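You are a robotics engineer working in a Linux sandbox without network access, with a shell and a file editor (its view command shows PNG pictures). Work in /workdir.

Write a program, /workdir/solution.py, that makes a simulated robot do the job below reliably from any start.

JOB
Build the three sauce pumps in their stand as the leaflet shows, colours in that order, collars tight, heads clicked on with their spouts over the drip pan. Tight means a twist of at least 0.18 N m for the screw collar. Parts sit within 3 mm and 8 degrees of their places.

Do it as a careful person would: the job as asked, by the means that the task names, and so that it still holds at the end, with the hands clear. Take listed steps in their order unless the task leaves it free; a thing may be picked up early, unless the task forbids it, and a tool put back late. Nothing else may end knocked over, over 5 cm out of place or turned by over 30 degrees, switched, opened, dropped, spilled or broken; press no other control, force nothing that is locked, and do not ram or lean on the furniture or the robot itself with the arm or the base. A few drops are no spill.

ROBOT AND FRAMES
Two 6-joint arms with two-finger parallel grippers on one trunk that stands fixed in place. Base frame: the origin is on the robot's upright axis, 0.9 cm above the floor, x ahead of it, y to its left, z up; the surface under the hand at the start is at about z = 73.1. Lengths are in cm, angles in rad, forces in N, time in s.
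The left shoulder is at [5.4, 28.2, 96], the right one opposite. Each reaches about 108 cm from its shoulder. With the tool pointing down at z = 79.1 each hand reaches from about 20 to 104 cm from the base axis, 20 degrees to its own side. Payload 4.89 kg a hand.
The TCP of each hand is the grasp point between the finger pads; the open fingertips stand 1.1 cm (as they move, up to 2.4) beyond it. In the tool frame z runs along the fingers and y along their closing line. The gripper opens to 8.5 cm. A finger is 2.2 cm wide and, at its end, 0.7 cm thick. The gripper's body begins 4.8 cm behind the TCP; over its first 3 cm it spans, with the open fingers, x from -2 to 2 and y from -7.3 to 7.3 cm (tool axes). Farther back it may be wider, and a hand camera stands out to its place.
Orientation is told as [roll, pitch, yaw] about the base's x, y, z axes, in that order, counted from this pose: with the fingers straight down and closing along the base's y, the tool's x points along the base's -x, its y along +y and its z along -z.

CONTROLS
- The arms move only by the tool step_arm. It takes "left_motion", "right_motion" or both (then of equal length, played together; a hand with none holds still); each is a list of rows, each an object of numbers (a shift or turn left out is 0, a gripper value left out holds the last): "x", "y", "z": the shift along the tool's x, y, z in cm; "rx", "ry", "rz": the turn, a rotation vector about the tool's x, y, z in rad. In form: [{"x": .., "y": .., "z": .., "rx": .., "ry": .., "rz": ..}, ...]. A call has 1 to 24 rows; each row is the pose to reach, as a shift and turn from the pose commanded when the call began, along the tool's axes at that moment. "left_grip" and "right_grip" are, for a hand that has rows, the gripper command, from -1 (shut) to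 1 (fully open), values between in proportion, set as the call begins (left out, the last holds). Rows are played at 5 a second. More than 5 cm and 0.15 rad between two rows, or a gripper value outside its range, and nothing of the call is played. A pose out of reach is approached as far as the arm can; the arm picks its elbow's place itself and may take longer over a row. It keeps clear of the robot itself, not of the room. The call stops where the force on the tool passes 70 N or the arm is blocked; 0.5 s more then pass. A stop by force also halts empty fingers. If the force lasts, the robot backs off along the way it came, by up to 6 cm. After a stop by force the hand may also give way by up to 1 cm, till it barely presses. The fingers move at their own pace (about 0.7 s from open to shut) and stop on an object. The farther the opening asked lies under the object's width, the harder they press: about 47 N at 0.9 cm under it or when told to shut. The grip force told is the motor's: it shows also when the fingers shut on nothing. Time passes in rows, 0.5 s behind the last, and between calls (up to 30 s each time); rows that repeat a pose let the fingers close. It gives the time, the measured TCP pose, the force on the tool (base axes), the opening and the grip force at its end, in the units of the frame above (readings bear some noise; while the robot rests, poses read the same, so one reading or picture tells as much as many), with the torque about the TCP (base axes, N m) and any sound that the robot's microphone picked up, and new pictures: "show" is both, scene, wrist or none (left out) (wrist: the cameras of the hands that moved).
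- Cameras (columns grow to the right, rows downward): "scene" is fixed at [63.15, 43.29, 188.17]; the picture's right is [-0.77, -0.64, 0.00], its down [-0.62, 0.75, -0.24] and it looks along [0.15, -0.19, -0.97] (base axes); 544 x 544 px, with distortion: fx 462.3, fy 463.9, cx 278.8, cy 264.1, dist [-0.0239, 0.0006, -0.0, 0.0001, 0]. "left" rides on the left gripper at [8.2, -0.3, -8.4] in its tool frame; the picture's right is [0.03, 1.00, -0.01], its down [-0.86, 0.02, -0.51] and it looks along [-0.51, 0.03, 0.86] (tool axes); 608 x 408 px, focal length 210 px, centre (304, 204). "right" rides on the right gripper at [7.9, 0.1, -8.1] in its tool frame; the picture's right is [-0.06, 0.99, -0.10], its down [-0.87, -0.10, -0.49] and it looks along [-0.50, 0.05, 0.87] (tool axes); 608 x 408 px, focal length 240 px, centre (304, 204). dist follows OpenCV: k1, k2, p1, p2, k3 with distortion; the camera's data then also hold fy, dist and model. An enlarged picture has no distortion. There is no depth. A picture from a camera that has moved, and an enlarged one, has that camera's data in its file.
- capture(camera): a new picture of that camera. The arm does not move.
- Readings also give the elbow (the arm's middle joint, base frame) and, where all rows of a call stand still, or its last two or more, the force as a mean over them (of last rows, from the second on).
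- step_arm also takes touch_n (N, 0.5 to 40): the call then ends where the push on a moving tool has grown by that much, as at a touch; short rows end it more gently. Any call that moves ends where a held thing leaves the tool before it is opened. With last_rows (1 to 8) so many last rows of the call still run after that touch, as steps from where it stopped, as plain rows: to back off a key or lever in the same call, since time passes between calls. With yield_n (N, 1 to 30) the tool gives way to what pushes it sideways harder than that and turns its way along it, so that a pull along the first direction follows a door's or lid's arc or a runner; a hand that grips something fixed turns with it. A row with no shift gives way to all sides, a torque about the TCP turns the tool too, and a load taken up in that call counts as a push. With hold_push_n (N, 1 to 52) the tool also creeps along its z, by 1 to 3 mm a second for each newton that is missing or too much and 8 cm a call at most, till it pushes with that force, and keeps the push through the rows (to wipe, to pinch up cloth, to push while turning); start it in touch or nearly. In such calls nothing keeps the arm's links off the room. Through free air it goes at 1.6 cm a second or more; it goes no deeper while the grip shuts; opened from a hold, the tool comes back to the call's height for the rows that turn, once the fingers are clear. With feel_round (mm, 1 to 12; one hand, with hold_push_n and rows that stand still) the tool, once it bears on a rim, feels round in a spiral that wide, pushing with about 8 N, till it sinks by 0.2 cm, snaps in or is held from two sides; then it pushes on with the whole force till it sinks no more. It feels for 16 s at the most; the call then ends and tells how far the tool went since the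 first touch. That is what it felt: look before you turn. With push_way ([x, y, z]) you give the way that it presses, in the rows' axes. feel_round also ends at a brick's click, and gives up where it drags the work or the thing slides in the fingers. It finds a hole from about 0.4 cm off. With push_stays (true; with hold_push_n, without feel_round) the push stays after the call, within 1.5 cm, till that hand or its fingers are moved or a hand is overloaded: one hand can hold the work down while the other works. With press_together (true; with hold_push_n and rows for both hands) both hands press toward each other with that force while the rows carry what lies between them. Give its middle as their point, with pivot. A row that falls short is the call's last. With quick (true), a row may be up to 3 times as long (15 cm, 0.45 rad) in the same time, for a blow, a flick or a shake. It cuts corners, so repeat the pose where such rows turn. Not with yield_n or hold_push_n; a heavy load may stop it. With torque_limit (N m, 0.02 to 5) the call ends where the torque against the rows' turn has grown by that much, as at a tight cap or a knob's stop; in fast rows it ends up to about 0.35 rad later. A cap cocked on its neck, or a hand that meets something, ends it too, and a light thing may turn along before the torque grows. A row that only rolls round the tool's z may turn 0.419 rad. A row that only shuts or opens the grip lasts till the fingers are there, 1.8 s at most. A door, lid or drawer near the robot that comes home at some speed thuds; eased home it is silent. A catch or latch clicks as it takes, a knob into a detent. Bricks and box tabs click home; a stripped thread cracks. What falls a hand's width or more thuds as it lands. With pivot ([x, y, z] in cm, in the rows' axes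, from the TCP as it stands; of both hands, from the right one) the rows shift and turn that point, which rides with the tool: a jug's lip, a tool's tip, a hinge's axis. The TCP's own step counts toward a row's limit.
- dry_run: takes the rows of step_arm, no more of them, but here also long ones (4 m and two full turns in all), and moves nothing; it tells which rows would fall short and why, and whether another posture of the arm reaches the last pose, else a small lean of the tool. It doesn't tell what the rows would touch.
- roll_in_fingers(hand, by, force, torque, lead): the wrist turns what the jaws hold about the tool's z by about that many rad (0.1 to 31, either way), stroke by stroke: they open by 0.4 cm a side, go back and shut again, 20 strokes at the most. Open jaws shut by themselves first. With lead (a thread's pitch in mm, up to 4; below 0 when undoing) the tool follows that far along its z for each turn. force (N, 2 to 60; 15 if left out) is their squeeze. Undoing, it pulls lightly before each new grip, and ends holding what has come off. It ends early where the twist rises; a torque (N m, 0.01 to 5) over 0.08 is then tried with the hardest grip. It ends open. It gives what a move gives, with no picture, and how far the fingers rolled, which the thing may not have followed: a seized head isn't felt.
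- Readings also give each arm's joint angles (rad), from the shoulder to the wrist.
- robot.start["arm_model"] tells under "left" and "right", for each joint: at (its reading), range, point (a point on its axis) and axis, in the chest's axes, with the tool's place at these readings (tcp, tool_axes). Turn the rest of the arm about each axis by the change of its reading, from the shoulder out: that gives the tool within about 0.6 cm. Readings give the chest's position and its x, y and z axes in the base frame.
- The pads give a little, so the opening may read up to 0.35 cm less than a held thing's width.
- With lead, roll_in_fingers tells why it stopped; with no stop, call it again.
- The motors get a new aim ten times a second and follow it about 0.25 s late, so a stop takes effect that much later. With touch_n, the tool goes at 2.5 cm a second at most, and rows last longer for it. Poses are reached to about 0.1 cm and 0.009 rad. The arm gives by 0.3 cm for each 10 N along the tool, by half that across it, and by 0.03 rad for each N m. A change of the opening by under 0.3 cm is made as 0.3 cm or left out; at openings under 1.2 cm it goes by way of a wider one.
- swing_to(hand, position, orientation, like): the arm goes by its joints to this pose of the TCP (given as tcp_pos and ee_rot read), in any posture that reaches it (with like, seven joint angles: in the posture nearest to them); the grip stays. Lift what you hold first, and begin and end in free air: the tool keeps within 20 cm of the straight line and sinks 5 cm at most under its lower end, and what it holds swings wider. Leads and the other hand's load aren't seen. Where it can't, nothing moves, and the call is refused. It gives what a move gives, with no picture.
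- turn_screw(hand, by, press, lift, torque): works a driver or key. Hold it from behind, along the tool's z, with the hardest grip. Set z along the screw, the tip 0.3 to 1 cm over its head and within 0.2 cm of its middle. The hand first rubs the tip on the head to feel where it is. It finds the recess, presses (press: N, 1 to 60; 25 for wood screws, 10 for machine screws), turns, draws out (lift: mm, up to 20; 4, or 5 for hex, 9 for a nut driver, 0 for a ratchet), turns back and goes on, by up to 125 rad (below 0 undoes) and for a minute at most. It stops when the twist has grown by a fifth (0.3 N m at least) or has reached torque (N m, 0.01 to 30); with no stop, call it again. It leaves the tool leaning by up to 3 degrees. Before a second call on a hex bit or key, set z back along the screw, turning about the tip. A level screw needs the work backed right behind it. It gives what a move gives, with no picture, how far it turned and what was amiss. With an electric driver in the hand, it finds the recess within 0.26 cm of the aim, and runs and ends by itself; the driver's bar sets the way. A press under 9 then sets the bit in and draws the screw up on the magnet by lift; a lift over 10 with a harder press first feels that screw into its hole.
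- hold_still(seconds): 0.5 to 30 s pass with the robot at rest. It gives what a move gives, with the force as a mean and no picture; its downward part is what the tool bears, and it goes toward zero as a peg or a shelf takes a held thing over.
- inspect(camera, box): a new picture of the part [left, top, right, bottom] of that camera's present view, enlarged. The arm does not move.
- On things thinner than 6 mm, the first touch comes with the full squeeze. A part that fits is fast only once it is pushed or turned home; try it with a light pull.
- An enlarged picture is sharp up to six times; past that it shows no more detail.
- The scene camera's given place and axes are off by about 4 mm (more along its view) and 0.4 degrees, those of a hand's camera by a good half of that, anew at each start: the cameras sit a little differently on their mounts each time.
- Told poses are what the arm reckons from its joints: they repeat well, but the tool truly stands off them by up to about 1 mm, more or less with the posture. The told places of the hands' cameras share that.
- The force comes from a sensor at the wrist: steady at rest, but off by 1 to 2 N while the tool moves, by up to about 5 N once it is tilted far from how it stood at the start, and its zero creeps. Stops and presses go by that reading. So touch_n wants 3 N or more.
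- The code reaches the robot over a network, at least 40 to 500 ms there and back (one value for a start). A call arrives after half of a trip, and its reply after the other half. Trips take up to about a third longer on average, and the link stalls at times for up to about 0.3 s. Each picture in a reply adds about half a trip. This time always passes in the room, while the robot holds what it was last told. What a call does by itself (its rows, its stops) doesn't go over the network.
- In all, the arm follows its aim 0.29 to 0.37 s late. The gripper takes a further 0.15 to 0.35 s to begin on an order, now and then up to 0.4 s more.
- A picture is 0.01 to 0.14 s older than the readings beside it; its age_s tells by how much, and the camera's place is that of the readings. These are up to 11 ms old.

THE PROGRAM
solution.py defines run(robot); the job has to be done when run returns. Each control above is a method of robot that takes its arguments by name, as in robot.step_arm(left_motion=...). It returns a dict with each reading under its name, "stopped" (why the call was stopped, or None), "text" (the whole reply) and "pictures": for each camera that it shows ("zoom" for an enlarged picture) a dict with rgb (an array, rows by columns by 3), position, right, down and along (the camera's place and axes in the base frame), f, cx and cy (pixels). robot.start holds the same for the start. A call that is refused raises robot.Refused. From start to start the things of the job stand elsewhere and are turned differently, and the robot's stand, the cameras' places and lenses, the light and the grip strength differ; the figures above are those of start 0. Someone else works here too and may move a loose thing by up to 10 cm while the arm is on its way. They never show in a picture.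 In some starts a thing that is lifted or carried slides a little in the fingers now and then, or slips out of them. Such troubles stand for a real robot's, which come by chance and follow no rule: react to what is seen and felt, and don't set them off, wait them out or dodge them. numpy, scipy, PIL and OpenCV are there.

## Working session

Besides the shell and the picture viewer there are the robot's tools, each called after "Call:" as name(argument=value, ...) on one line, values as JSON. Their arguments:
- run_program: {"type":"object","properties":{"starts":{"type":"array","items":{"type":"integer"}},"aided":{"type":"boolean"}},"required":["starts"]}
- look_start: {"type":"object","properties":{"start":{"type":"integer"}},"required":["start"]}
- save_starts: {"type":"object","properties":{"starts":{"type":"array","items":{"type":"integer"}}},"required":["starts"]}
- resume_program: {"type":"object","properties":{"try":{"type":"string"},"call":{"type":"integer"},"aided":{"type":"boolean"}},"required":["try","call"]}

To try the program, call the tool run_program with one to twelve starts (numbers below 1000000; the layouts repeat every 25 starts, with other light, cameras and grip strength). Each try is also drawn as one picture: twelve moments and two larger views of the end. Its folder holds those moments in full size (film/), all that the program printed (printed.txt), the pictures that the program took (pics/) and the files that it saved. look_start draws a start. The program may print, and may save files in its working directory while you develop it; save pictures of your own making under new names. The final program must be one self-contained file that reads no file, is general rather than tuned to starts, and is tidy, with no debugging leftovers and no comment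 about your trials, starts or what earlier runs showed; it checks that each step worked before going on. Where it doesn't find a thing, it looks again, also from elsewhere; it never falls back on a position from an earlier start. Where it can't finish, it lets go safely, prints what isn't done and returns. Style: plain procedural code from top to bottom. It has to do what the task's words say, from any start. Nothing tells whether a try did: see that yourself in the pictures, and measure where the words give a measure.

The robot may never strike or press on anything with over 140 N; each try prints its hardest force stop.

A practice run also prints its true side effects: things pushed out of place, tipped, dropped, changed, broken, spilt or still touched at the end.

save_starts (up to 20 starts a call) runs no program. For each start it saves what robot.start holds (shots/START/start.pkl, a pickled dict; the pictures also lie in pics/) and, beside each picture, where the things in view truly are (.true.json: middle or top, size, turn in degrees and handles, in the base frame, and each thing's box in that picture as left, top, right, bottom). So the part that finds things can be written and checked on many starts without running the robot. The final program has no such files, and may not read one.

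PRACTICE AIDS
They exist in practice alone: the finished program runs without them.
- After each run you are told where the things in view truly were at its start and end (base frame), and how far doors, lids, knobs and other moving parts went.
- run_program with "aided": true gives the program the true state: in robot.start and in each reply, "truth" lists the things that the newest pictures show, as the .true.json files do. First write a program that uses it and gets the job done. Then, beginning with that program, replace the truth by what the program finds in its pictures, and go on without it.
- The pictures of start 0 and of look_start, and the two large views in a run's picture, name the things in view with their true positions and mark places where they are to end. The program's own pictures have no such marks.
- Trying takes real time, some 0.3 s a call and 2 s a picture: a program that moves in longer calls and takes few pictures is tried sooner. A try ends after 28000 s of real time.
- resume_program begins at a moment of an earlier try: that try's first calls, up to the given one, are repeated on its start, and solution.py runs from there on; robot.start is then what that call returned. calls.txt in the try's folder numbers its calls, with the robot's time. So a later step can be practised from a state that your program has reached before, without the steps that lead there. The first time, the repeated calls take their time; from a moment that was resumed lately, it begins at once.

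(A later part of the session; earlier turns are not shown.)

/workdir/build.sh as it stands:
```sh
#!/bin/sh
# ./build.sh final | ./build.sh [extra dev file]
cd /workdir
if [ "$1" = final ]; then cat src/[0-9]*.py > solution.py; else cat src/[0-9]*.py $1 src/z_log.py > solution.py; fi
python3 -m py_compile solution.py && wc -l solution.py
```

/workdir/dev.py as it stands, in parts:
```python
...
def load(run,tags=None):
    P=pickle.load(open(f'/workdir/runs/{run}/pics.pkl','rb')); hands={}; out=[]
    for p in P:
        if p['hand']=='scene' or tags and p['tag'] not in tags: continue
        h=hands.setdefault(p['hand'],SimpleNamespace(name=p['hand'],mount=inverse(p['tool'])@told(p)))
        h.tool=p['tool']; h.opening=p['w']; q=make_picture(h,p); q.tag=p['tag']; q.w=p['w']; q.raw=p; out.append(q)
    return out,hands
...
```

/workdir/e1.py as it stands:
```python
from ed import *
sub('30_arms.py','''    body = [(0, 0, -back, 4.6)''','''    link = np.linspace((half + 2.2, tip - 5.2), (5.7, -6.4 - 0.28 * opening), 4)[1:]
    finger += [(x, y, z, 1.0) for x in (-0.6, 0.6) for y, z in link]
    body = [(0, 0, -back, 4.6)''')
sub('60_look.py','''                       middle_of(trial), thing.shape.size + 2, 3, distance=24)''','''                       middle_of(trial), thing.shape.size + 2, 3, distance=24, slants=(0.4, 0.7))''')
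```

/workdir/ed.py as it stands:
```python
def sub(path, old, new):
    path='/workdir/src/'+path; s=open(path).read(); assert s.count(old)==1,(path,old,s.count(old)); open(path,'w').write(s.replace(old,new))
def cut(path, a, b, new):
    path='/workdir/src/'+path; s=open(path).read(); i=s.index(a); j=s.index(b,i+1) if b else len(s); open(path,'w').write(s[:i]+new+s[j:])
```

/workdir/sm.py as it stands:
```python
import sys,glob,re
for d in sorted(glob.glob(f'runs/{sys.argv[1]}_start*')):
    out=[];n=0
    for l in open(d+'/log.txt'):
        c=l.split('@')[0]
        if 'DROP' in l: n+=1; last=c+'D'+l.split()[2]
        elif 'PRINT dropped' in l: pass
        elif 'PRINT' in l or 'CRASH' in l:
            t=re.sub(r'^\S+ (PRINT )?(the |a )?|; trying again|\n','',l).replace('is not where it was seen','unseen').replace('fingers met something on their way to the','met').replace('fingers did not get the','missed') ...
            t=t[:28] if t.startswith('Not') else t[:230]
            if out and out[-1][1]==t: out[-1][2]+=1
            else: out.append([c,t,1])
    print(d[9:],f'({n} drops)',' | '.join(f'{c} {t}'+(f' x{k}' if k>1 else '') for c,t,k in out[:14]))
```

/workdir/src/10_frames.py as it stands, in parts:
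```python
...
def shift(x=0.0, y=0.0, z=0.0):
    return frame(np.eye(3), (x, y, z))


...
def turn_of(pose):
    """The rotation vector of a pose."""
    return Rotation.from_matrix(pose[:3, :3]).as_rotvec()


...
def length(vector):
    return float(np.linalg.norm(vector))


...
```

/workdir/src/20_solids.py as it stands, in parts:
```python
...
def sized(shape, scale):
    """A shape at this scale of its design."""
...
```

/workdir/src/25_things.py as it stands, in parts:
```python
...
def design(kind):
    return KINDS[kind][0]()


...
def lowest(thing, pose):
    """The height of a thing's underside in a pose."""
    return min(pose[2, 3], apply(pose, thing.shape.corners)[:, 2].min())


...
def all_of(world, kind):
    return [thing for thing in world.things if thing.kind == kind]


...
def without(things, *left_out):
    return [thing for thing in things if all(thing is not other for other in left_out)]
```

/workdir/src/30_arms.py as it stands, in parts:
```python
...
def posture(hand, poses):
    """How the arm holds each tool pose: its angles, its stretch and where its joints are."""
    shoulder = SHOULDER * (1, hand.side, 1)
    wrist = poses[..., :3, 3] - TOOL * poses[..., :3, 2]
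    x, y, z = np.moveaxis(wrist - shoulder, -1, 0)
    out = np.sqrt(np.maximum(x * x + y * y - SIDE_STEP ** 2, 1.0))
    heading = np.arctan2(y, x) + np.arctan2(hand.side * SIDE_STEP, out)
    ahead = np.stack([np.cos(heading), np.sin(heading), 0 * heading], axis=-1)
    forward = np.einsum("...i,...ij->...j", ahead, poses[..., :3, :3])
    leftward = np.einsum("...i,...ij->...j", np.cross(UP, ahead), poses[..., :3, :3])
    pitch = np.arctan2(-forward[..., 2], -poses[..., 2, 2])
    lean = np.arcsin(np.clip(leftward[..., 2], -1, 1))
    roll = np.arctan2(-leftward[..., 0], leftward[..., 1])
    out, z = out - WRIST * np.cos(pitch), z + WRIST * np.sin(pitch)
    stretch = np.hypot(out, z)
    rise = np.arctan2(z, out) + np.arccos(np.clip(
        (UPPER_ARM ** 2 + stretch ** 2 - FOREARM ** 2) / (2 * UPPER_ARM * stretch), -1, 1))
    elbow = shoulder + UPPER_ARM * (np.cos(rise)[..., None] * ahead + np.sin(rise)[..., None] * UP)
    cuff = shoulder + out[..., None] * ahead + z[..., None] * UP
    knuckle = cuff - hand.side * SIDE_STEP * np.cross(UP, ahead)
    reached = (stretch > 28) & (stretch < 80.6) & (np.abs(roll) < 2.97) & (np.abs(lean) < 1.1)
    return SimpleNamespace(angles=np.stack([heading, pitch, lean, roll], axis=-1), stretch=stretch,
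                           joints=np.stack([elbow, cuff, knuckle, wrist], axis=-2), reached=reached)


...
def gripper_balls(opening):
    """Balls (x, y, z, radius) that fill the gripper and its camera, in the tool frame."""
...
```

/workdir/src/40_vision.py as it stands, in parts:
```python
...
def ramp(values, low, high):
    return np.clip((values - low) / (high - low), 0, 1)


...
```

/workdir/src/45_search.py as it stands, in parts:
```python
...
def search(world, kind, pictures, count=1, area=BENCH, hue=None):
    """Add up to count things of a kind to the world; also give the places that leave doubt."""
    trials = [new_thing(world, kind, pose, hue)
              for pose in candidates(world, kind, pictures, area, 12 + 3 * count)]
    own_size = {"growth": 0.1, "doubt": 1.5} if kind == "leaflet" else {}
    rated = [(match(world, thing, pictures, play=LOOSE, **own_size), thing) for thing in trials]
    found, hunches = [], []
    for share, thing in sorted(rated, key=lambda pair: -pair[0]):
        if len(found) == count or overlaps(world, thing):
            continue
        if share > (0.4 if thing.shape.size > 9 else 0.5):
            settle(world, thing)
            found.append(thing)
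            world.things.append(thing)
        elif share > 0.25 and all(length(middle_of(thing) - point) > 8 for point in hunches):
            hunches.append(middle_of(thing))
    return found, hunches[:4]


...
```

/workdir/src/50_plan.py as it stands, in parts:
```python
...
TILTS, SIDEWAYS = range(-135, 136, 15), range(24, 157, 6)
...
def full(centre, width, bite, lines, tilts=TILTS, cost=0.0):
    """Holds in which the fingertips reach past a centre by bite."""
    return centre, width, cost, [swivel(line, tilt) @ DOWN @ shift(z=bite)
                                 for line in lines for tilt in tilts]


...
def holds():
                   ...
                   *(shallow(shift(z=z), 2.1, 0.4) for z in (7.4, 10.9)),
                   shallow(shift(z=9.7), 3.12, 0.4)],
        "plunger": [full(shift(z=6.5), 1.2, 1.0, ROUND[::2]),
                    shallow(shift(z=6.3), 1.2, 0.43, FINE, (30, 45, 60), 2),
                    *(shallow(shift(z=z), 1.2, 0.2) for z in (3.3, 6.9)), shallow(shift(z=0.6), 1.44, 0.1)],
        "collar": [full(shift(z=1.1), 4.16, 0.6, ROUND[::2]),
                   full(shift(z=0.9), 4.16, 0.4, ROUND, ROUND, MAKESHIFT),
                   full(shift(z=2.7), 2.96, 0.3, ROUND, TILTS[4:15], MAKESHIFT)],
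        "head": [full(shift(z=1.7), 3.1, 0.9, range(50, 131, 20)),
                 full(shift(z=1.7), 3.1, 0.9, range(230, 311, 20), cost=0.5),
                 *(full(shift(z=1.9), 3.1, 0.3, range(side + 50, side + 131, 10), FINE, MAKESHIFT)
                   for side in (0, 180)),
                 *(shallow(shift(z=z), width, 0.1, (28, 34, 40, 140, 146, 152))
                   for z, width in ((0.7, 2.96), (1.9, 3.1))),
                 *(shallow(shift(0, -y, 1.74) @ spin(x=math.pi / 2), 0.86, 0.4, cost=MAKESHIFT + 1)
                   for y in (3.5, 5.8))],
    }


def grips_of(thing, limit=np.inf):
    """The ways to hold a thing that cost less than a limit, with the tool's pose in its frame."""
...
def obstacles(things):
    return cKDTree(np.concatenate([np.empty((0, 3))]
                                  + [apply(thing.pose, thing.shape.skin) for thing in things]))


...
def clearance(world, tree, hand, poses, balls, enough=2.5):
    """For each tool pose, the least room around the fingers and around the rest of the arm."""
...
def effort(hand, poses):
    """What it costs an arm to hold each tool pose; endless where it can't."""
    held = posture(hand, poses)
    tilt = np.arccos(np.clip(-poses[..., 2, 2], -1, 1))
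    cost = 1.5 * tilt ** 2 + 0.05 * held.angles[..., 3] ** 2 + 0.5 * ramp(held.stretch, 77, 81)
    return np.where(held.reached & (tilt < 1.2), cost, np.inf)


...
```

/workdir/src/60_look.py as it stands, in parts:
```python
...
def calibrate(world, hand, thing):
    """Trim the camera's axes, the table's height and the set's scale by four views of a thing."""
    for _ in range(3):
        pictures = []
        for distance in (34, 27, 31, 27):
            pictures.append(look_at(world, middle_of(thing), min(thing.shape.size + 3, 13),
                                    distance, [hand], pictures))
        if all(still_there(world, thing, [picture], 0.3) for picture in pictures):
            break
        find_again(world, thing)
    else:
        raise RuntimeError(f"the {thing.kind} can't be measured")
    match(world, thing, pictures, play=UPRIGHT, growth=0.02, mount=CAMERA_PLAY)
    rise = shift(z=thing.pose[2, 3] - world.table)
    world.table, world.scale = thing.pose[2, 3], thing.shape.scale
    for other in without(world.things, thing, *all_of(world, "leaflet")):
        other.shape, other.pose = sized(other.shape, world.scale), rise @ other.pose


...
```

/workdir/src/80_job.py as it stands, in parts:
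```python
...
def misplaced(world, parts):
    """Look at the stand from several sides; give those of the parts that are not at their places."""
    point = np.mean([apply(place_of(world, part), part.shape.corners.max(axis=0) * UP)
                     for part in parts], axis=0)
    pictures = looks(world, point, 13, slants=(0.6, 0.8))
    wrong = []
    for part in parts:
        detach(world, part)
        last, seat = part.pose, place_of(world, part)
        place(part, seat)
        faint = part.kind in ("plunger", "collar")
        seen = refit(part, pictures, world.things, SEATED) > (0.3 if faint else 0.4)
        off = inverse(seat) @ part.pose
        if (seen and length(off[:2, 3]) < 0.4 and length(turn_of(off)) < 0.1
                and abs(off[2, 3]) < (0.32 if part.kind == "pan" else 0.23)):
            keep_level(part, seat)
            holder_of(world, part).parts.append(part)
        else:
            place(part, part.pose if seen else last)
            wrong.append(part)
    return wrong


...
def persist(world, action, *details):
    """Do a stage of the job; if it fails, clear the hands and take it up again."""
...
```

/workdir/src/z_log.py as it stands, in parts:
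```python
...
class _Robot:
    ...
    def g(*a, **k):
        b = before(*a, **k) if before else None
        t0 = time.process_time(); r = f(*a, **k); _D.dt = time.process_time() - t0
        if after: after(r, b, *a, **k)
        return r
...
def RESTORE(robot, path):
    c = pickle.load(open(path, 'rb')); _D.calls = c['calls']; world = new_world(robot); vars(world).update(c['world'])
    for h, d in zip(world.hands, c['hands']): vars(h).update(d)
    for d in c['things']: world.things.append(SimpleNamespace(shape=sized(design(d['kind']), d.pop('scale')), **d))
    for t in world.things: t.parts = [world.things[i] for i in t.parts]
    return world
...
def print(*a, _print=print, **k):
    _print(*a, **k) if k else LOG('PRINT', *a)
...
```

```bash
cd /workdir && export OMP_NUM_THREADS=1 && python3 - <<'E'
from ed import *
sub('45_search.py','''    for share, thing in sorted(rated, key=lambda pair: -pair[0]):
        if len(found)''','''    for share, thing in sorted(rated, key=lambda pair: -pair[0] - 0.04 * pair[1].pose[2, 2]):
        if len(found)''')
sub('60_look.py','''    rise = shift(z=thing.pose[2, 3] - world.table)
    world.table, world.scale = thing.pose[2, 3], thing.shape.scale
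''','''    rise = shift(z=lowest(thing, thing.pose) - world.table)
    world.table, world.scale = lowest(thing, thing.pose), thing.shape.scale
''')
sub('50_plan.py','''        "head": [full(shift(z=1.7), 3.1, 0.9, range(50, 131, 20)),
                 full(shift(z=1.7), 3.1, 0.9, range(230, 311, 20), cost=0.5),
''','''        "head": [full(shift(z=1.7), 3.1, 0.9, (66, 90, 114)),
                 full(shift(z=1.7), 3.1, 0.9, (50, 130), TILTS[8:]),
                 full(shift(z=1.7), 3.1, 0.9, (246, 270, 294), cost=0.5),
                 full(shift(z=1.7), 3.1, 0.9, (230, 310), TILTS[:11], 0.5),
''')
sub('80_job.py','''        if (seen and length(off[:2, 3]) < 0.4 and length(turn_of(off)) < 0.1
                and abs(off[2, 3]) < (0.32 if part.kind == "pan" else 0.23)):
''','''        if (seen and length(off[:2, 3]) < 0.4 and abs(off[2, 3]) < (0.32 if part.kind == "pan" else 0.23)
                and length(turn_of(off)) < (0.06 if part.kind == "head" else 0.1)):
''')
E
cat > t18.py <<'E'
from dev import *
import dev
def restore(path):
    c=pickle.load(open(path,'rb')); w=SimpleNamespace(things=[],**c['world']); w.hands=[SimpleNamespace(**h) for h in c['hands']]
    for d in c['things']: w.things.append(SimpleNamespace(shape=sized(design(d['kind']), d.pop('scale')), **d))
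    for t in w.things: t.parts=[w.things[i] for i in t.parts]
    return w
if __name__=='__main__':
    w=restore('runs/023_start162/c478.pkl'); t=[h for h in all_of(w,'head') if h.colour=='yellow'][0]; H=w.hands[1]
    G=grips_of(t); T=t.pose@np.array([g.pose for g in G]); p=posture(H,T); tilt=np.degrees(np.arccos(-T[:,2,2]))
    tree=obstacles(without(w.things,t)); n=0
    for k in np.argsort(p.stretch):
        f,r=clearance(w,tree,H,T[k:k+1],gripper_balls(G[k].opening))
        if f[0]>-.05 and r[0]>-.5 and abs(p.angles[k,2])<1.3:
            print('%.2f up %.2f tilt %.0f w %.1f'%(p.stretch[k],posture(H,shift(z=6)@T[k]).stretch,tilt[k],G[k].width),p.angles[k].round(2),f.round(2),r.round(2),T[k,:3,3].round(1)); n+=1
            if n>8: break
    print(all_of(w,'leaflet')[0].pose[:3,3], w.table)
    s=pickle.load(open(sorted(glob.glob('shots/*/start.pkl'))[0],'rb'))
    for j in s['arm_model']['right'].items() if isinstance(s['arm_model']['right'],dict) else s['arm_model']['right']: print(j)
E
python3 t18.py | cut -c1-900
```

```text
82.12 up 81.20 tilt 60 w 0.8 [ 0.03 -1.03  0.22  1.7 ] [0.24] [-0.23] [111.5 -20.4  77. ]
82.12 up 81.20 tilt 60 w 0.8 [ 0.03 -1.03  0.22 -1.44] [0.24] [-0.23] [111.5 -20.4  77. ]
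82.15 up 81.23 tilt 60 w 0.8 [ 0.05 -1.05  0.09 -1.46] [0.24] [-0.34] [111.6 -20.8  77.1]
82.15 up 81.23 tilt 60 w 0.8 [ 0.05 -1.05  0.09  1.68] [0.24] [-0.34] [111.6 -20.8  77.1]
82.25 up 81.55 tilt 54 w 0.8 [ 0.03 -0.93  0.2   1.72] [0.4] [1.22] [111.6 -20.3  77.2]
82.25 up 81.55 tilt 54 w 0.8 [ 0.03 -0.93  0.2  -1.42] [0.4] [1.22] [111.6 -20.3  77.2]
82.25 up 81.34 tilt 60 w 0.8 [ 0.   -1.01  0.34 -1.43] [0.24] [-0.17] [111.3 -20.   77.1]
82.25 up 81.34 tilt 60 w 0.8 [ 0.   -1.01  0.34  1.72] [0.24] [-0.17] [111.3 -20.   77.1]
82.29 up 81.58 tilt 54 w 0.8 [ 0.06 -0.94  0.08  1.7 ] [0.4] [1.2] [111.7 -20.7  77.2]
[104.88453341  21.65700115  74.41069259] 74.26706166569232
('at', [0.16005, 0.16074, 0.0, 1.59925, 1.75964, 1.57115, 0.1604])
('range', [[-2.96706, 2.96706], [-1.65806, 1.95477], [0.0, 0.0], [0.03491, 2.86234], [-1.15192, 4.76475], [-2.96706, 2.96706], [-3.05433, 3.05433]])
('point', [[6.0, -42.0, 0.0], [3.8, -28.38, 0.0], [3.8, -28.38, 0.0], [12.6, -40.23, 41.95], [50.61, -34.09, 34.58], [48.58, -21.55, 34.58], [58.46, -19.96, 24.58]])
('axis', [[0.0, 0.0, 1.0], [-0.1594, 0.9872, 0.0], [0.0, 0.0, 0.0], [-0.1594, 0.9872, 0.0], [0.1594, -0.9872, 0.0], [-0.9872, -0.1594, 0.0002], [-0.0001, -0.0004, -1.0]])
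('slides', [False, False, False, False, False, False, False])
('tcp', [58.45, -19.96, 10.38])
('tool_axes', [[-1.0, 0.0003, 0.0001], [0.0003, 1.0, -0.0004], [-0.0001, -0.0004, -1.0]])
```

```bash
cd /workdir && export OMP_NUM_THREADS=1 && python3 - <<'E'
from ed import *
sub('30_arms.py','(stretch < 80.6)','(stretch < 81.4)')
sub('50_plan.py','''    cost = 1.5 * tilt ** 2 + 0.05 * held.angles[..., 3] ** 2 + 0.5 * ramp(held.stretch, 77, 81)
''','''    cost = (1.5 * tilt ** 2 + 0.05 * held.angles[..., 3] ** 2
            + 0.5 * ramp(held.stretch, 77, 81) + 20 * ramp(held.stretch, 80.5, 81.4) ** 0.5)
''')
E
sed -n 50,70p sim.py; (python3 sim.py 0 1 2 3 4 5 > tmp/s1.txt 2>&1 & python3 sim.py 6 7 8 9 10 11 > tmp/s2.txt 2>&1; wait); cat tmp/s1.txt tmp/s2.txt | sed -E 's/\(?(pla|pan|bot|bar|plu|col|sta|rac)[LR][^ ]* //g' | cut -c1-200
```

```text
    G.update(grasp=g,lift=lambda *a:None,put_down=pd,put_in=pi,calibrate=lambda *a:None,misplaced=lambda *a:[])
    def mr(world,thing,*a):
        tree=obstacles(without(world.things,thing)); gr=grips_of(thing)
        log.append('ROOM %s %s free%d/%d'%(thing.kind,apply(thing.pose,[(0,0,0),(0,0,10)])[:,:2].round().astype(int).tolist(),np.isfinite(grip_costs(world,gr,[thing.pose],tree)).sum(),np.isfinite(grip_costs(world,gr,[thing.pose])).sum()))
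        if sum('ROOM' in l for l in log)>3: raise RuntimeError('loop')
        MR(world,thing,*a)
    G.update(make_room=mr); t0=time.time()
    try:
        set_stand(w)
        for kind in STEPS: do_step(w,kind)
        R=all_of(w,'rack')[0]
        if R.home is not None: carry(w,R,R.home[None])
    except Exception as e: log.append('FAIL '+repr(e)); cv2.imwrite(f'tmp/f{k}_{seed}.png',draw(w,(k,seed),5))
    print(k,seed,'%.0fs'%(time.time()-t0),all_of(w,'stand')[0].pose[:2,3].round(),' '.join(l for l in log if V or l[0] in '(RF' or '*3' in l or '/6' in l or '/45' in l and l[:3]!='bar'),flush=True)
    return w
V=0
if __name__=='__main__':
    for a in sys.argv[1:]: dry(*map(int,a.split('.')))
0 0 50s [76. 18.] (heaR30/30)
1 0 31s [84. 26.] (heaR32/32*4)
2 0 34s [78. 18.] colL45/45
3 0 61s [78. 18.] colL44/45
4 0 41s [82. 22.] (barL0/1*3)
5 0 33s [86. 28.] (barL7/7)
6 0 48s [84. 24.] (heaR30/30)
7 0 50s [82. 16.] (heaR35/36*3)
8 0 54s [74. 14.] (barL16/16)
9 0 88s [82. 18.] (heaR0/0) ROOM barrel [[100, 48], [110, 44]] free0/1449 (racL14/14*1.25)
10 0 46s [76. 12.] (heaR30/30*4)
11 0 49s [80.  4.] (heaR15/15)
```

```bash
cd /workdir && cat > src/x9.py <<'E'
def run(robot):
    world = RESTORE(robot, '/workdir/runs/023_start157/c531.pkl')
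    persist(world, finish_off); persist(world, clear_hands)
E
cat src/x8.py; ./build.sh src/x9.py
```

```text
def run(robot):
    world=new_world(robot); prepare(world)
    for kind in STEPS:
        h=world.hands[1]; move(h,h.aim); CHECK(world,kind)
        for pump in (1,) if kind=="pan" else range(3):
            build_in(world, kind, pump)
    for hand in world.hands: take_turn(world, hand)
2233 solution.py
```

Call:
resume_program(try="023_start157", call=531)

```text
start 157: the program ran to its end; ended at 2040 s after 58 calls; force stops 0; side effects: none; picture: runs/024_start157/film.png
truly, at the start (base frame, cm): pump stand middle [86.7, 22.9, 77.4], turned 15.0 degrees; pump bottle middle [72.7, 56.2, 80.4], turned -124.0 degrees; pump barrel middle [96.8, 53.9, 76.1], turned -49.0 degrees; pump plunger middle [87.3, 58.3, 79.1], turned -80.0 degrees; name plate middle [95.4, -12.5, 77.6], turned -80.0 degrees; pump bottle middle [87.3, 71.2, 80.4], turned 4.0 degrees; pump barrel middle [90.6, 63.7, 75.9], turned -111.0 degrees; pump plunger middle [86.9, 52.9, 79.1], turned 165.0 degrees; name plate middle [91.9, -13.1, 77.6], turned -80.0 degrees; pump bottle middle [83.6, 36.9, 80.4], turned -66.0 degrees; pump barrel middle [106.1, 47.2, 75.9], turned 60.0 degrees; pump plunger middle [86.5, 47.4, 79.1], turned 23.0 degrees; name plate middle [88.5, -13.7, 77.6], turned -80.0 degrees; drip pan middle [66.5, 17.0, 75.9], turned -93.0 degrees; screw collar middle [65.2, -8.7, 76.4], turned 68.0 degrees; pump head middle [75.6, -10.7, 76.2], turned -78.0 degrees
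truly, at the end (base frame, cm): pump stand middle [82.0, 15.9, 77.4], turned -90.0 degrees; pump bottle middle [85.7, 23.7, 81.2], turned 179.0 degrees; pump plunger middle [85.5, 7.8, 88.4], turned -121.0 degrees; name plate middle [82.0, 23.8, 79.5], turned -91.0 degrees; pump bottle middle [85.6, 15.8, 81.2], turned -2.0 degrees; pump plunger middle [85.6, 15.8, 88.4], turned 156.0 degrees; name plate middle [82.0, 15.9, 79.5], turned -91.0 degrees; pump bottle middle [85.6, 7.9, 81.2], turned -90.0 degrees; name plate middle [81.9, 7.9, 79.5], turned -90.0 degrees; drip pan middle [77.7, 15.8, 76.7], turned -90.0 degrees; screw collar middle [85.7, 23.7, 87.0], turned 153.0 degrees; pump head middle [82.7, 23.8, 92.3], turned -91.0 degrees; screw collar middle [85.6, 15.8, 87.0], turned -136.0 degrees; pump head middle [82.5, 15.8, 92.2], turned -90.0 degrees; screw collar middle [85.6, 7.9, 87.0], turned 14.0 degrees; pump head middle [82.4, 7.9, 92.2], turned -90.0 degrees
```

```bash
cd /workdir && ./build.sh
```

```text
2230 solution.py
```

Call:
run_program(starts=[153,154,155,156,158,161,176,185])

```text
start 153: the program ran to its end; ended at 1499 s after 491 calls; force stops 0; side effects: none; picture: runs/025_start153/film.png
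truly, at the start (base frame, cm): pump stand middle [85.9, 15.2, 77.3], turned 168.0 degrees; pump bottle middle [69.3, 54.3, 80.2], turned 157.0 degrees; pump barrel middle [78.0, 37.2, 75.9], turned 83.0 degrees; pump plunger middle [89.7, 52.5, 79.0], turned -119.0 degrees; name plate middle [86.1, -18.2, 77.5], turned -95.0 degrees; pump bottle middle [79.4, 44.9, 80.2], turned -39.0 degrees; pump barrel middle [92.1, 31.0, 75.9], turned 158.0 degrees; pump plunger middle [90.0, 47.3, 79.0], turned -101.0 degrees; name plate middle [82.8, -17.9, 77.5], turned -95.0 degrees; pump bottle middle [68.2, 46.9, 80.2], turned -14.0 degrees; pump barrel middle [102.3, 27.0, 75.9], turned -86.0 degrees; pump plunger middle [90.2, 42.2, 79.0], turned 67.0 degrees; name plate middle [89.4, -18.5, 77.5], turned -95.0 degrees; drip pan middle [69.3, 18.5, 75.9], turned -96.0 degrees; screw collar middle [62.5, 12.2, 76.4], turned -131.0 degrees; pump head middle [85.8, -0.8, 76.2], turned 19.0 degrees
truly, at the end (base frame, cm): pump stand middle [78.0, 18.1, 77.3], turned -90.0 degrees; pump bottle middle [81.4, 25.6, 81.0], turned 90.0 degrees; pump plunger middle [81.4, 10.5, 87.8], turned -129.0 degrees; name plate middle [77.9, 25.6, 79.4], turned -90.0 degrees; pump bottle middle [81.4, 18.1, 81.0], turned -89.0 degrees; pump barrel middle [81.4, 18.1, 82.4], turned 99.0 degrees; pump plunger middle [81.4, 18.1, 87.8], turned -113.0 degrees; name plate middle [78.0, 18.0, 79.4], turned -90.0 degrees; pump bottle middle [81.4, 10.6, 81.0], turned -1.0 degrees; pump plunger middle [81.5, 25.6, 87.8], turned 64.0 degrees; name plate middle [78.0, 10.5, 79.4], turned -90.0 degrees; drip pan middle [73.8, 18.2, 76.7], turned 90.0 degrees; screw collar middle [81.4, 18.1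, 86.5], turned 20.0 degrees; pump head middle [78.6, 25.6, 91.5], turned -90.0 degrees; screw collar middle [81.4, 25.6, 86.5], turned -162.0 degrees; pump head middle [78.5, 18.1, 91.5], turned -90.0 degrees

start 154: the program ran to its end; ended at 1409 s after 456 calls; force stops 0; side effects: none; picture: runs/025_start154/film.png
truly, at the start (base frame, cm): pump stand middle [83.1, 28.3, 76.0], turned 105.0 degrees; pump bottle middle [69.3, 71.6, 78.8], turned -87.0 degrees; pump barrel middle [60.7, 57.8, 74.5], turned -19.0 degrees; pump plunger middle [82.5, 58.6, 77.6], turned 175.0 degrees; name plate middle [88.5, -14.0, 76.1], turned -67.0 degrees; pump bottle middle [61.0, 39.6, 78.8], turned -90.0 degrees; pump barrel middle [71.0, 59.2, 74.5], turned 173.0 degrees; pump plunger middle [83.9, 53.6, 77.6], turned -12.0 degrees; name plate middle [91.1, -11.8, 76.1], turned -68.0 degrees; pump bottle middle [69.2, 45.8, 78.8], turned 38.0 degrees; pump barrel middle [74.7, 56.0, 74.5], turned 11.0 degrees; pump plunger middle [85.3, 48.6, 77.6], turned -148.0 degrees; name plate middle [85.4, -15.2, 76.1], turned -67.0 degrees; drip pan middle [66.6, 24.4, 74.5], turned -83.0 degrees; screw collar middle [84.9, 3.3, 75.1], turned -158.0 degrees; pump head middle [74.0, -15.1, 74.9], turned 125.0 degrees
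truly, at the end (base frame, cm): pump stand middle [81.9, 18.0, 76.0], turned -89.0 degrees; pump bottle middle [85.3, 25.6, 79.6], turned -89.0 degrees; pump plunger middle [85.4, 10.5, 86.5], turned 144.0 degrees; name plate middle [81.8, 25.6, 78.0], turned -89.0 degrees; pump bottle middle [85.3, 18.0, 79.6], turned -89.0 degrees; pump plunger middle [85.3, 18.1, 86.5], turned -42.0 degrees; name plate middle [81.8, 18.1, 78.0], turned -90.0 degrees; pump bottle middle [85.4, 10.5, 79.6], turned -89.0 degrees; name plate middle [81.9, 10.5, 78.0], turned -89.0 degrees; drip pan middle [77.8, 17.9, 75.3], turned -90.0 degrees; screw collar middle [85.4, 10.5, 85.2], turned -61.0 degrees; pump head middle [82.4, 25.5, 90.1], turned -89.0 degrees; screw collar middle [85.3, 18.0, 85.2], turned 28.0 degrees; pump head middle [82.4, 18.0, 90.2], turned -89.0 degrees; screw collar middle [85.3, 25.6, 85.2], turned 81.0 degrees; pump head middle [82.5, 10.5, 90.2], turned -90.0 degrees

start 155: the program ran to its end; ended at 1570 s after 511 calls; force stops 0; side effects: none; picture: runs/025_start155/film.png
truly, at the start (base frame, cm): pump stand middle [93.8, 25.8, 76.2], turned 94.0 degrees; pump bottle middle [72.8, 45.3, 79.1], turned 34.0 degrees; pump barrel middle [80.6, 63.9, 74.7], turned 160.0 degrees; pump plunger middle [91.4, 62.3, 77.9], turned 4.0 degrees; name plate middle [88.0, -15.0, 76.4], turned -126.0 degrees; pump bottle middle [96.4, 75.7, 79.1], turned 178.0 degrees; pump barrel middle [93.7, 45.4, 74.7], turned -85.0 degrees; pump plunger middle [91.0, 56.9, 77.9], turned -24.0 degrees; name plate middle [90.7, -17.0, 76.4], turned -126.0 degrees; pump bottle middle [82.8, 53.0, 79.1], turned -163.0 degrees; pump barrel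 middle [79.5, 78.6, 74.7], turned 73.0 degrees; pump plunger middle [90.5, 51.6, 77.9], turned 38.0 degrees; name plate middle [85.2, -13.0, 76.4], turned -126.0 degrees; drip pan middle [77.8, 25.6, 74.7], turned -85.0 degrees; screw collar middle [70.3, -15.0, 75.2], turned -75.0 degrees; pump head middle [68.3, 18.0, 75.0], turned -164.0 degrees
truly, at the end (base frame, cm): pump stand middle [86.0, 28.0, 76.2], turned -90.0 degrees; pump bottle middle [89.5, 35.9, 79.9], turned 0.0 degrees; pump plunger middle [89.6, 20.2, 87.0], turned 8.0 degrees; name plate middle [85.8, 35.9, 78.3], turned 90.0 degrees; pump bottle middle [89.5, 28.1, 79.9], turned -178.0 degrees; pump plunger middle [89.5, 28.0, 87.0], turned -23.0 degrees; name plate middle [85.9, 28.1, 78.3], turned -90.0 degrees; pump bottle middle [89.5, 20.2, 79.9], turned -179.0 degrees; name plate middle [85.9, 20.2, 78.3], turned -90.0 degrees; drip pan middle [81.6, 28.0, 75.5], turned -89.0 degrees; screw collar middle [89.5, 35.9, 85.7], turned 20.0 degrees; pump head middle [86.5, 35.9, 90.8], turned -90.0 degrees; screw collar middle [89.5, 20.2, 85.7], turned -3.0 degrees; pump head middle [86.5, 28.0, 90.8], turned -89.0 degrees; screw collar middle [89.5, 28.1, 85.7], turned 112.0 degrees; pump head middle [86.5, 20.2, 90.8], turned -89.0 degrees

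start 156: the program ran to its end; ended at 1631 s after 504 calls; force stops 0; side effects: none; picture: runs/025_start156/film.png
truly, at the start (base frame, cm): pump stand middle [83.6, 22.8, 76.5], turned 53.0 degrees; pump bottle middle [66.3, 49.9, 79.4], turned -110.0 degrees; pump barrel middle [94.9, 51.7, 75.1], turned 97.0 degrees; pump plunger middle [79.8, 58.8, 78.1], turned -89.0 degrees; name plate middle [73.9, -2.3, 76.7], turned -92.0 degrees; pump bottle middle [73.8, 70.3, 79.4], turned -174.0 degrees; pump barrel middle [85.1, 71.1, 75.1], turned 170.0 degrees; pump plunger middle [79.9, 53.5, 78.1], turned -28.0 degrees; name plate middle [77.2, -2.9, 76.7], turned -92.0 degrees; pump bottle middle [67.1, 42.1, 79.4], turned -3.0 degrees; pump barrel middle [89.9, 40.4, 75.1], turned 93.0 degrees; pump plunger middle [80.0, 48.3, 78.1], turned 151.0 degrees; name plate middle [70.6, -2.1, 76.7], turned -92.0 degrees; drip pan middle [66.2, 13.9, 75.1], turned -95.0 degrees; screw collar middle [93.7, 3.3, 75.6], turned -59.0 degrees; pump head middle [102.7, -10.5, 75.4], turned 173.0 degrees
truly, at the end (base frame, cm): pump stand middle [84.0, 24.0, 76.5], turned -90.0 degrees; pump bottle middle [87.4, 31.6, 80.1], turned -90.0 degrees; pump plunger middle [87.4, 16.5, 87.0], turned -112.0 degrees; name plate middle [83.9, 31.6, 78.6], turned -90.0 degrees; pump bottle middle [87.4, 24.0, 80.1], turned 179.0 degrees; pump plunger middle [87.4, 24.0, 87.0], turned -30.0 degrees; name plate middle [83.9, 24.0, 78.6], turned -90.0 degrees; pump bottle middle [87.4, 16.5, 80.1], turned 0.0 degrees; name plate middle [84.0, 16.4, 78.6], turned -90.0 degrees; drip pan middle [79.8, 24.0, 75.8], turned -90.0 degrees; screw collar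 middle [87.4, 16.5, 85.7], turned -33.0 degrees; pump head middle [84.5, 31.6, 90.7], turned -90.0 degrees; screw collar middle [87.4, 31.6, 85.7], turned 135.0 degrees; pump head middle [84.5, 24.0, 90.7], turned -90.0 degrees; screw collar middle [87.4, 24.0, 85.7], turned -38.0 degrees; pump head middle [84.5, 16.5, 90.7], turned -90.0 degrees

start 158: the program ran to its end; ended at 1447 s after 456 calls; force stops 0; side effects: none; picture: runs/025_start158/film.png
truly, at the start (base frame, cm): pump stand middle [87.9, 16.5, 76.9], turned -94.0 degrees; pump bottle middle [66.4, 42.3, 79.7], turned -100.0 degrees; pump barrel middle [75.4, 40.1, 75.5], turned -12.0 degrees; pump plunger middle [90.2, 50.6, 78.5], turned 141.0 degrees; name plate middle [91.7, -18.5, 77.1], turned -104.0 degrees; pump bottle middle [69.8, 53.5, 79.7], turned -109.0 degrees; pump barrel middle [84.0, 56.1, 75.5], turned -119.0 degrees; pump plunger middle [87.5, 46.2, 78.5], turned -161.0 degrees; name plate middle [95.0, -18.8, 77.1], turned -104.0 degrees; pump bottle middle [64.2, -4.9, 79.7], turned -87.0 degrees; pump barrel middle [61.9, 49.4, 75.5], turned 101.0 degrees; pump plunger middle [84.8, 41.9, 78.5], turned -130.0 degrees; name plate middle [88.7, -17.2, 77.1], turned -104.0 degrees; drip pan middle [69.1, 15.5, 75.5], turned -65.0 degrees; screw collar middle [77.9, -7.9, 76.0], turned 133.0 degrees; pump head middle [81.9, -3.1, 75.8], turned 82.0 degrees
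truly, at the end (base frame, cm): pump stand middle [80.0, 14.0, 76.9], turned -90.0 degrees; pump bottle middle [83.4, 21.4, 80.5], turned -91.0 degrees; pump plunger middle [83.5, 6.5, 87.2], turned 153.0 degrees; name plate middle [79.9, 21.4, 78.9], turned -90.0 degrees; pump bottle middle [83.4, 14.0, 80.5], turned -179.0 degrees; pump plunger middle [83.5, 14.0, 87.2], turned -145.0 degrees; name plate middle [80.0, 13.9, 78.9], turned -89.0 degrees; pump bottle middle [83.4, 6.5, 80.5], turned -91.0 degrees; name plate middle [80.0, 6.6, 78.9], turned -90.0 degrees; drip pan middle [75.9, 14.0, 76.2], turned -89.0 degrees; screw collar middle [83.4, 6.5, 85.9], turned -119.0 degrees; pump head middle [80.5, 21.4, 90.8], turned -90.0 degrees; screw collar middle [83.4, 21.4, 85.9], turned -47.0 degrees; pump head middle [80.6, 14.0, 90.8], turned -90.0 degrees; screw collar middle [83.4, 14.0, 85.9], turned -30.0 degrees; pump head middle [80.6, 6.5, 90.8], turned -89.0 degrees

start 161: the program ran to its end; ended at 2020 s after 608 calls; force stops 0; side effects: none; picture: runs/025_start161/film.png
truly, at the start (base frame, cm): pump stand middle [85.3, 5.6, 76.1], turned 47.0 degrees; pump bottle middle [69.0, 64.9, 79.1], turned 96.0 degrees; pump barrel middle [109.6, 41.6, 74.7], turned -26.0 degrees; pump plunger middle [85.6, 46.1, 77.8], turned -127.0 degrees; name plate middle [92.5, -25.4, 76.3], turned -97.0 degrees; pump bottle middle [64.8, 50.6, 79.1], turned -149.0 degrees; pump barrel middle [78.4, 26.0, 74.7], turned -139.0 degrees; pump plunger middle [84.9, 40.9, 77.8], turned 143.0 degrees; name plate middle [95.9, -25.9, 76.3], turned -97.0 degrees; pump bottle middle [66.8, 32.7, 79.1], turned -127.0 degrees; pump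 barrel middle [77.2, 57.5, 74.7], turned 68.0 degrees; pump plunger middle [84.2, 35.7, 77.8], turned 145.0 degrees; name plate middle [89.2, -24.8, 76.3], turned -98.0 degrees; drip pan middle [65.3, 15.1, 74.7], turned 86.0 degrees; screw collar middle [80.5, -16.1, 75.2], turned -15.0 degrees; pump head middle [87.9, -37.4, 75.0], turned -55.0 degrees
truly, at the end (base frame, cm): pump stand middle [80.0, 4.0, 76.1], turned -90.0 degrees; pump bottle middle [83.5, 11.7, 79.8], turned 91.0 degrees; pump plunger middle [83.6, -3.7, 86.8], turned -160.0 degrees; name plate middle [79.9, 11.7, 78.2], turned -90.0 degrees; pump bottle middle [83.5, 4.0, 79.8], turned -180.0 degrees; pump plunger middle [83.6, 4.0, 86.8], turned -40.0 degrees; name plate middle [80.0, 4.1, 78.2], turned -90.0 degrees; pump bottle middle [83.5, -3.7, 79.8], turned -90.0 degrees; name plate middle [80.0, -3.6, 78.2], turned -90.0 degrees; drip pan middle [75.8, 4.0, 75.5], turned 90.0 degrees; screw collar middle [83.5, -3.7, 85.5], turned 179.0 degrees; pump head middle [80.5, 11.7, 90.6], turned -90.0 degrees; screw collar middle [83.5, 11.7, 85.5], turned 118.0 degrees; pump head middle [80.6, 4.0, 90.6], turned -90.0 degrees; screw collar middle [83.5, 4.0, 85.5], turned -34.0 degrees; pump head middle [80.6, -3.7, 90.5], turned -90.0 degrees

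start 176: the program ran to its end; ended at 1598 s after 456 calls; force stops 0; side effects: none; picture: runs/025_start176/film.png
truly, at the start (base frame, cm): pump stand middle [91.8, 26.1, 75.5], turned -90.0 degrees; pump bottle middle [88.6, 71.6, 78.5], turned -11.0 degrees; pump barrel middle [71.5, 77.1, 74.1], turned 67.0 degrees; pump plunger middle [83.0, 58.1, 77.2], turned 122.0 degrees; name plate middle [91.5, -8.4, 75.7], turned -107.0 degrees; pump bottle middle [63.2, 76.6, 78.5], turned 34.0 degrees; pump barrel middle [96.5, 51.1, 74.1], turned 18.0 degrees; pump plunger middle [80.1, 53.6, 77.2], turned -144.0 degrees; name plate middle [88.3, -7.3, 75.7], turned -107.0 degrees; pump bottle middle [77.4, 34.3, 78.5], turned -161.0 degrees; pump barrel middle [66.8, 57.3, 74.1], turned 20.0 degrees; pump plunger middle [77.3, 49.0, 77.2], turned -170.0 degrees; name plate middle [85.3, -5.3, 75.7], turned -107.0 degrees; drip pan middle [63.7, 30.3, 74.1], turned 100.0 degrees; screw collar middle [70.0, -14.3, 74.6], turned -81.0 degrees; pump head middle [91.9, 4.2, 74.4], turned -121.0 degrees
truly, at the end (base frame, cm): pump stand middle [84.0, 26.0, 75.5], turned -91.0 degrees; pump bottle middle [87.7, 33.8, 79.3], turned -1.0 degrees; pump plunger middle [87.4, 18.1, 86.4], turned 153.0 degrees; name plate middle [84.1, 33.9, 77.7], turned -92.0 degrees; pump bottle middle [87.5, 26.0, 79.3], turned -2.0 degrees; pump plunger middle [87.5, 25.9, 86.4], turned -114.0 degrees; name plate middle [83.9, 26.0, 77.7], turned -91.0 degrees; pump bottle middle [87.4, 18.2, 79.3], turned -179.0 degrees; name plate middle [83.8, 18.3, 77.7], turned -91.0 degrees; drip pan middle [79.7, 25.9, 74.8], turned 89.0 degrees; screw collar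 middle [87.7, 33.8, 85.0], turned -47.0 degrees; pump head middle [84.8, 33.8, 90.2], turned -90.0 degrees; screw collar middle [87.5, 26.0, 85.0], turned 21.0 degrees; pump head middle [84.5, 26.0, 90.1], turned -91.0 degrees; screw collar middle [87.4, 18.2, 85.0], turned -20.0 degrees; pump head middle [84.4, 18.1, 90.1], turned -90.0 degrees

start 185: the program ran to its end; ended at 1562 s after 459 calls; force stops 0; side effects: none; picture: runs/025_start185/film.png
truly, at the start (base frame, cm): pump stand middle [88.9, 6.1, 76.3], turned 176.0 degrees; pump bottle middle [76.6, 38.1, 79.2], turned 67.0 degrees; pump barrel middle [70.4, 52.4, 74.9], turned -24.0 degrees; pump plunger middle [86.0, 48.0, 78.0], turned 136.0 degrees; name plate middle [92.6, -17.9, 76.5], turned -95.0 degrees; pump bottle middle [66.2, 38.6, 79.2], turned 163.0 degrees; pump barrel middle [98.7, 25.8, 74.9], turned -121.0 degrees; pump plunger middle [87.0, 42.8, 78.0], turned 122.0 degrees; name plate middle [89.3, -17.9, 76.5], turned -93.0 degrees; pump bottle middle [101.3, 49.1, 79.2], turned 69.0 degrees; pump barrel middle [81.4, 60.9, 74.9], turned -8.0 degrees; pump plunger middle [88.0, 37.6, 78.0], turned 82.0 degrees; name plate middle [96.0, -18.3, 76.5], turned -93.0 degrees; drip pan middle [69.7, 18.2, 74.9], turned 88.0 degrees; screw collar middle [67.2, -8.3, 75.4], turned -55.0 degrees; pump head middle [77.1, -12.0, 75.2], turned -168.0 degrees
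truly, at the end (base frame, cm): pump stand middle [78.1, 13.9, 76.3], turned -90.0 degrees; pump bottle middle [81.5, 21.6, 80.0], turned 89.0 degrees; pump plunger middle [81.5, 13.8, 87.0], turned 120.0 degrees; name plate middle [78.0, 21.6, 78.4], turned -90.0 degrees; pump bottle middle [81.5, 13.9, 80.0], turned 179.0 degrees; pump barrel middle [81.5, 6.2, 81.4], turned 142.0 degrees; name plate middle [78.0, 14.0, 78.4], turned -90.0 degrees; pump bottle middle [81.5, 6.2, 80.0], turned 91.0 degrees; pump plunger middle [81.5, 6.2, 87.0], turned 48.0 degrees; name plate middle [78.0, 6.2, 78.4], turned -90.0 degrees; drip pan middle [73.9, 13.9, 75.6], turned 90.0 degrees; screw collar middle [81.5, 21.6, 85.6], turned 5.0 degrees; pump head middle [78.6, 21.6, 90.7], turned -90.0 degrees; screw collar middle [81.5, 13.9, 85.6], turned -116.0 degrees; pump head middle [78.5, 13.9, 90.7], turned -90.0 degrees; screw collar middle [81.5, 6.2, 85.6], turned -90.0 degrees
```

```bash
cd /workdir && python3 sm.py 025; for d in runs/025_start*; do echo $d $(grep -c "heard: snap" $d/log.txt) $(grep -o "fingers rolled: [0-9.-]*" $d/log.txt | cut -d' ' -f3 | tr '\n' ' ') $(grep -o "heard: [a-z, ]*" $d/log.txt | sort | uniq -c | tr '\n' ' ') $(grep " order " $d/log.txt | cut -d' ' -f3-); done; cat runs/025_start153/printed.txt | head
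```

```text
start153 (0 drops) 71 pan askew | 491 The three pumps are built.
start154 (0 drops) 456 The three pumps are built.
start155 (0 drops) 117 plate slipped x2 | 511 The three pumps are built.
start156 (0 drops) 250 barrel slipped | 334 plunger slipped | 504 The three pumps are built.
start158 (0 drops) 409 head slipped | 456 The three pumps are built.
start161 (0 drops) 243 missed barrel | 266 barrel slipped x2 | 313 missed barrel x2 | 526 missed head | 608 The three pumps are built.
start176 (0 drops) 456 The three pumps are built.
start185 (0 drops) 459 The three pumps are built.
runs/025_start153 3 10.699 10.35 10.716 3 heard: snap ['brown', 'yellow', 'red']
runs/025_start154 3 11.135 10.961 11.659 3 heard: snap ['brown', 'red', 'yellow']
runs/025_start155 3 11.31 11.222 11.397 3 heard: snap ['brown', 'red', 'yellow']
runs/025_start156 3 12.584 12.758 12.357 3 heard: snap ['brown', 'red', 'yellow']
runs/025_start158 3 11.03 11.362 11.03 3 heard: snap ['brown', 'red', 'yellow']
runs/025_start161 3 15.394 15.219 15.446 3 heard: snap ['brown', 'red', 'yellow']
runs/025_start176 3 3.037 -5.952 15.289 15.01 0.384 14.608 3 heard: snap ['red', 'brown', 'yellow']
runs/025_start185 3 11.24 11.24 11.502 3 heard: snap ['brown', 'yellow', 'red']
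```

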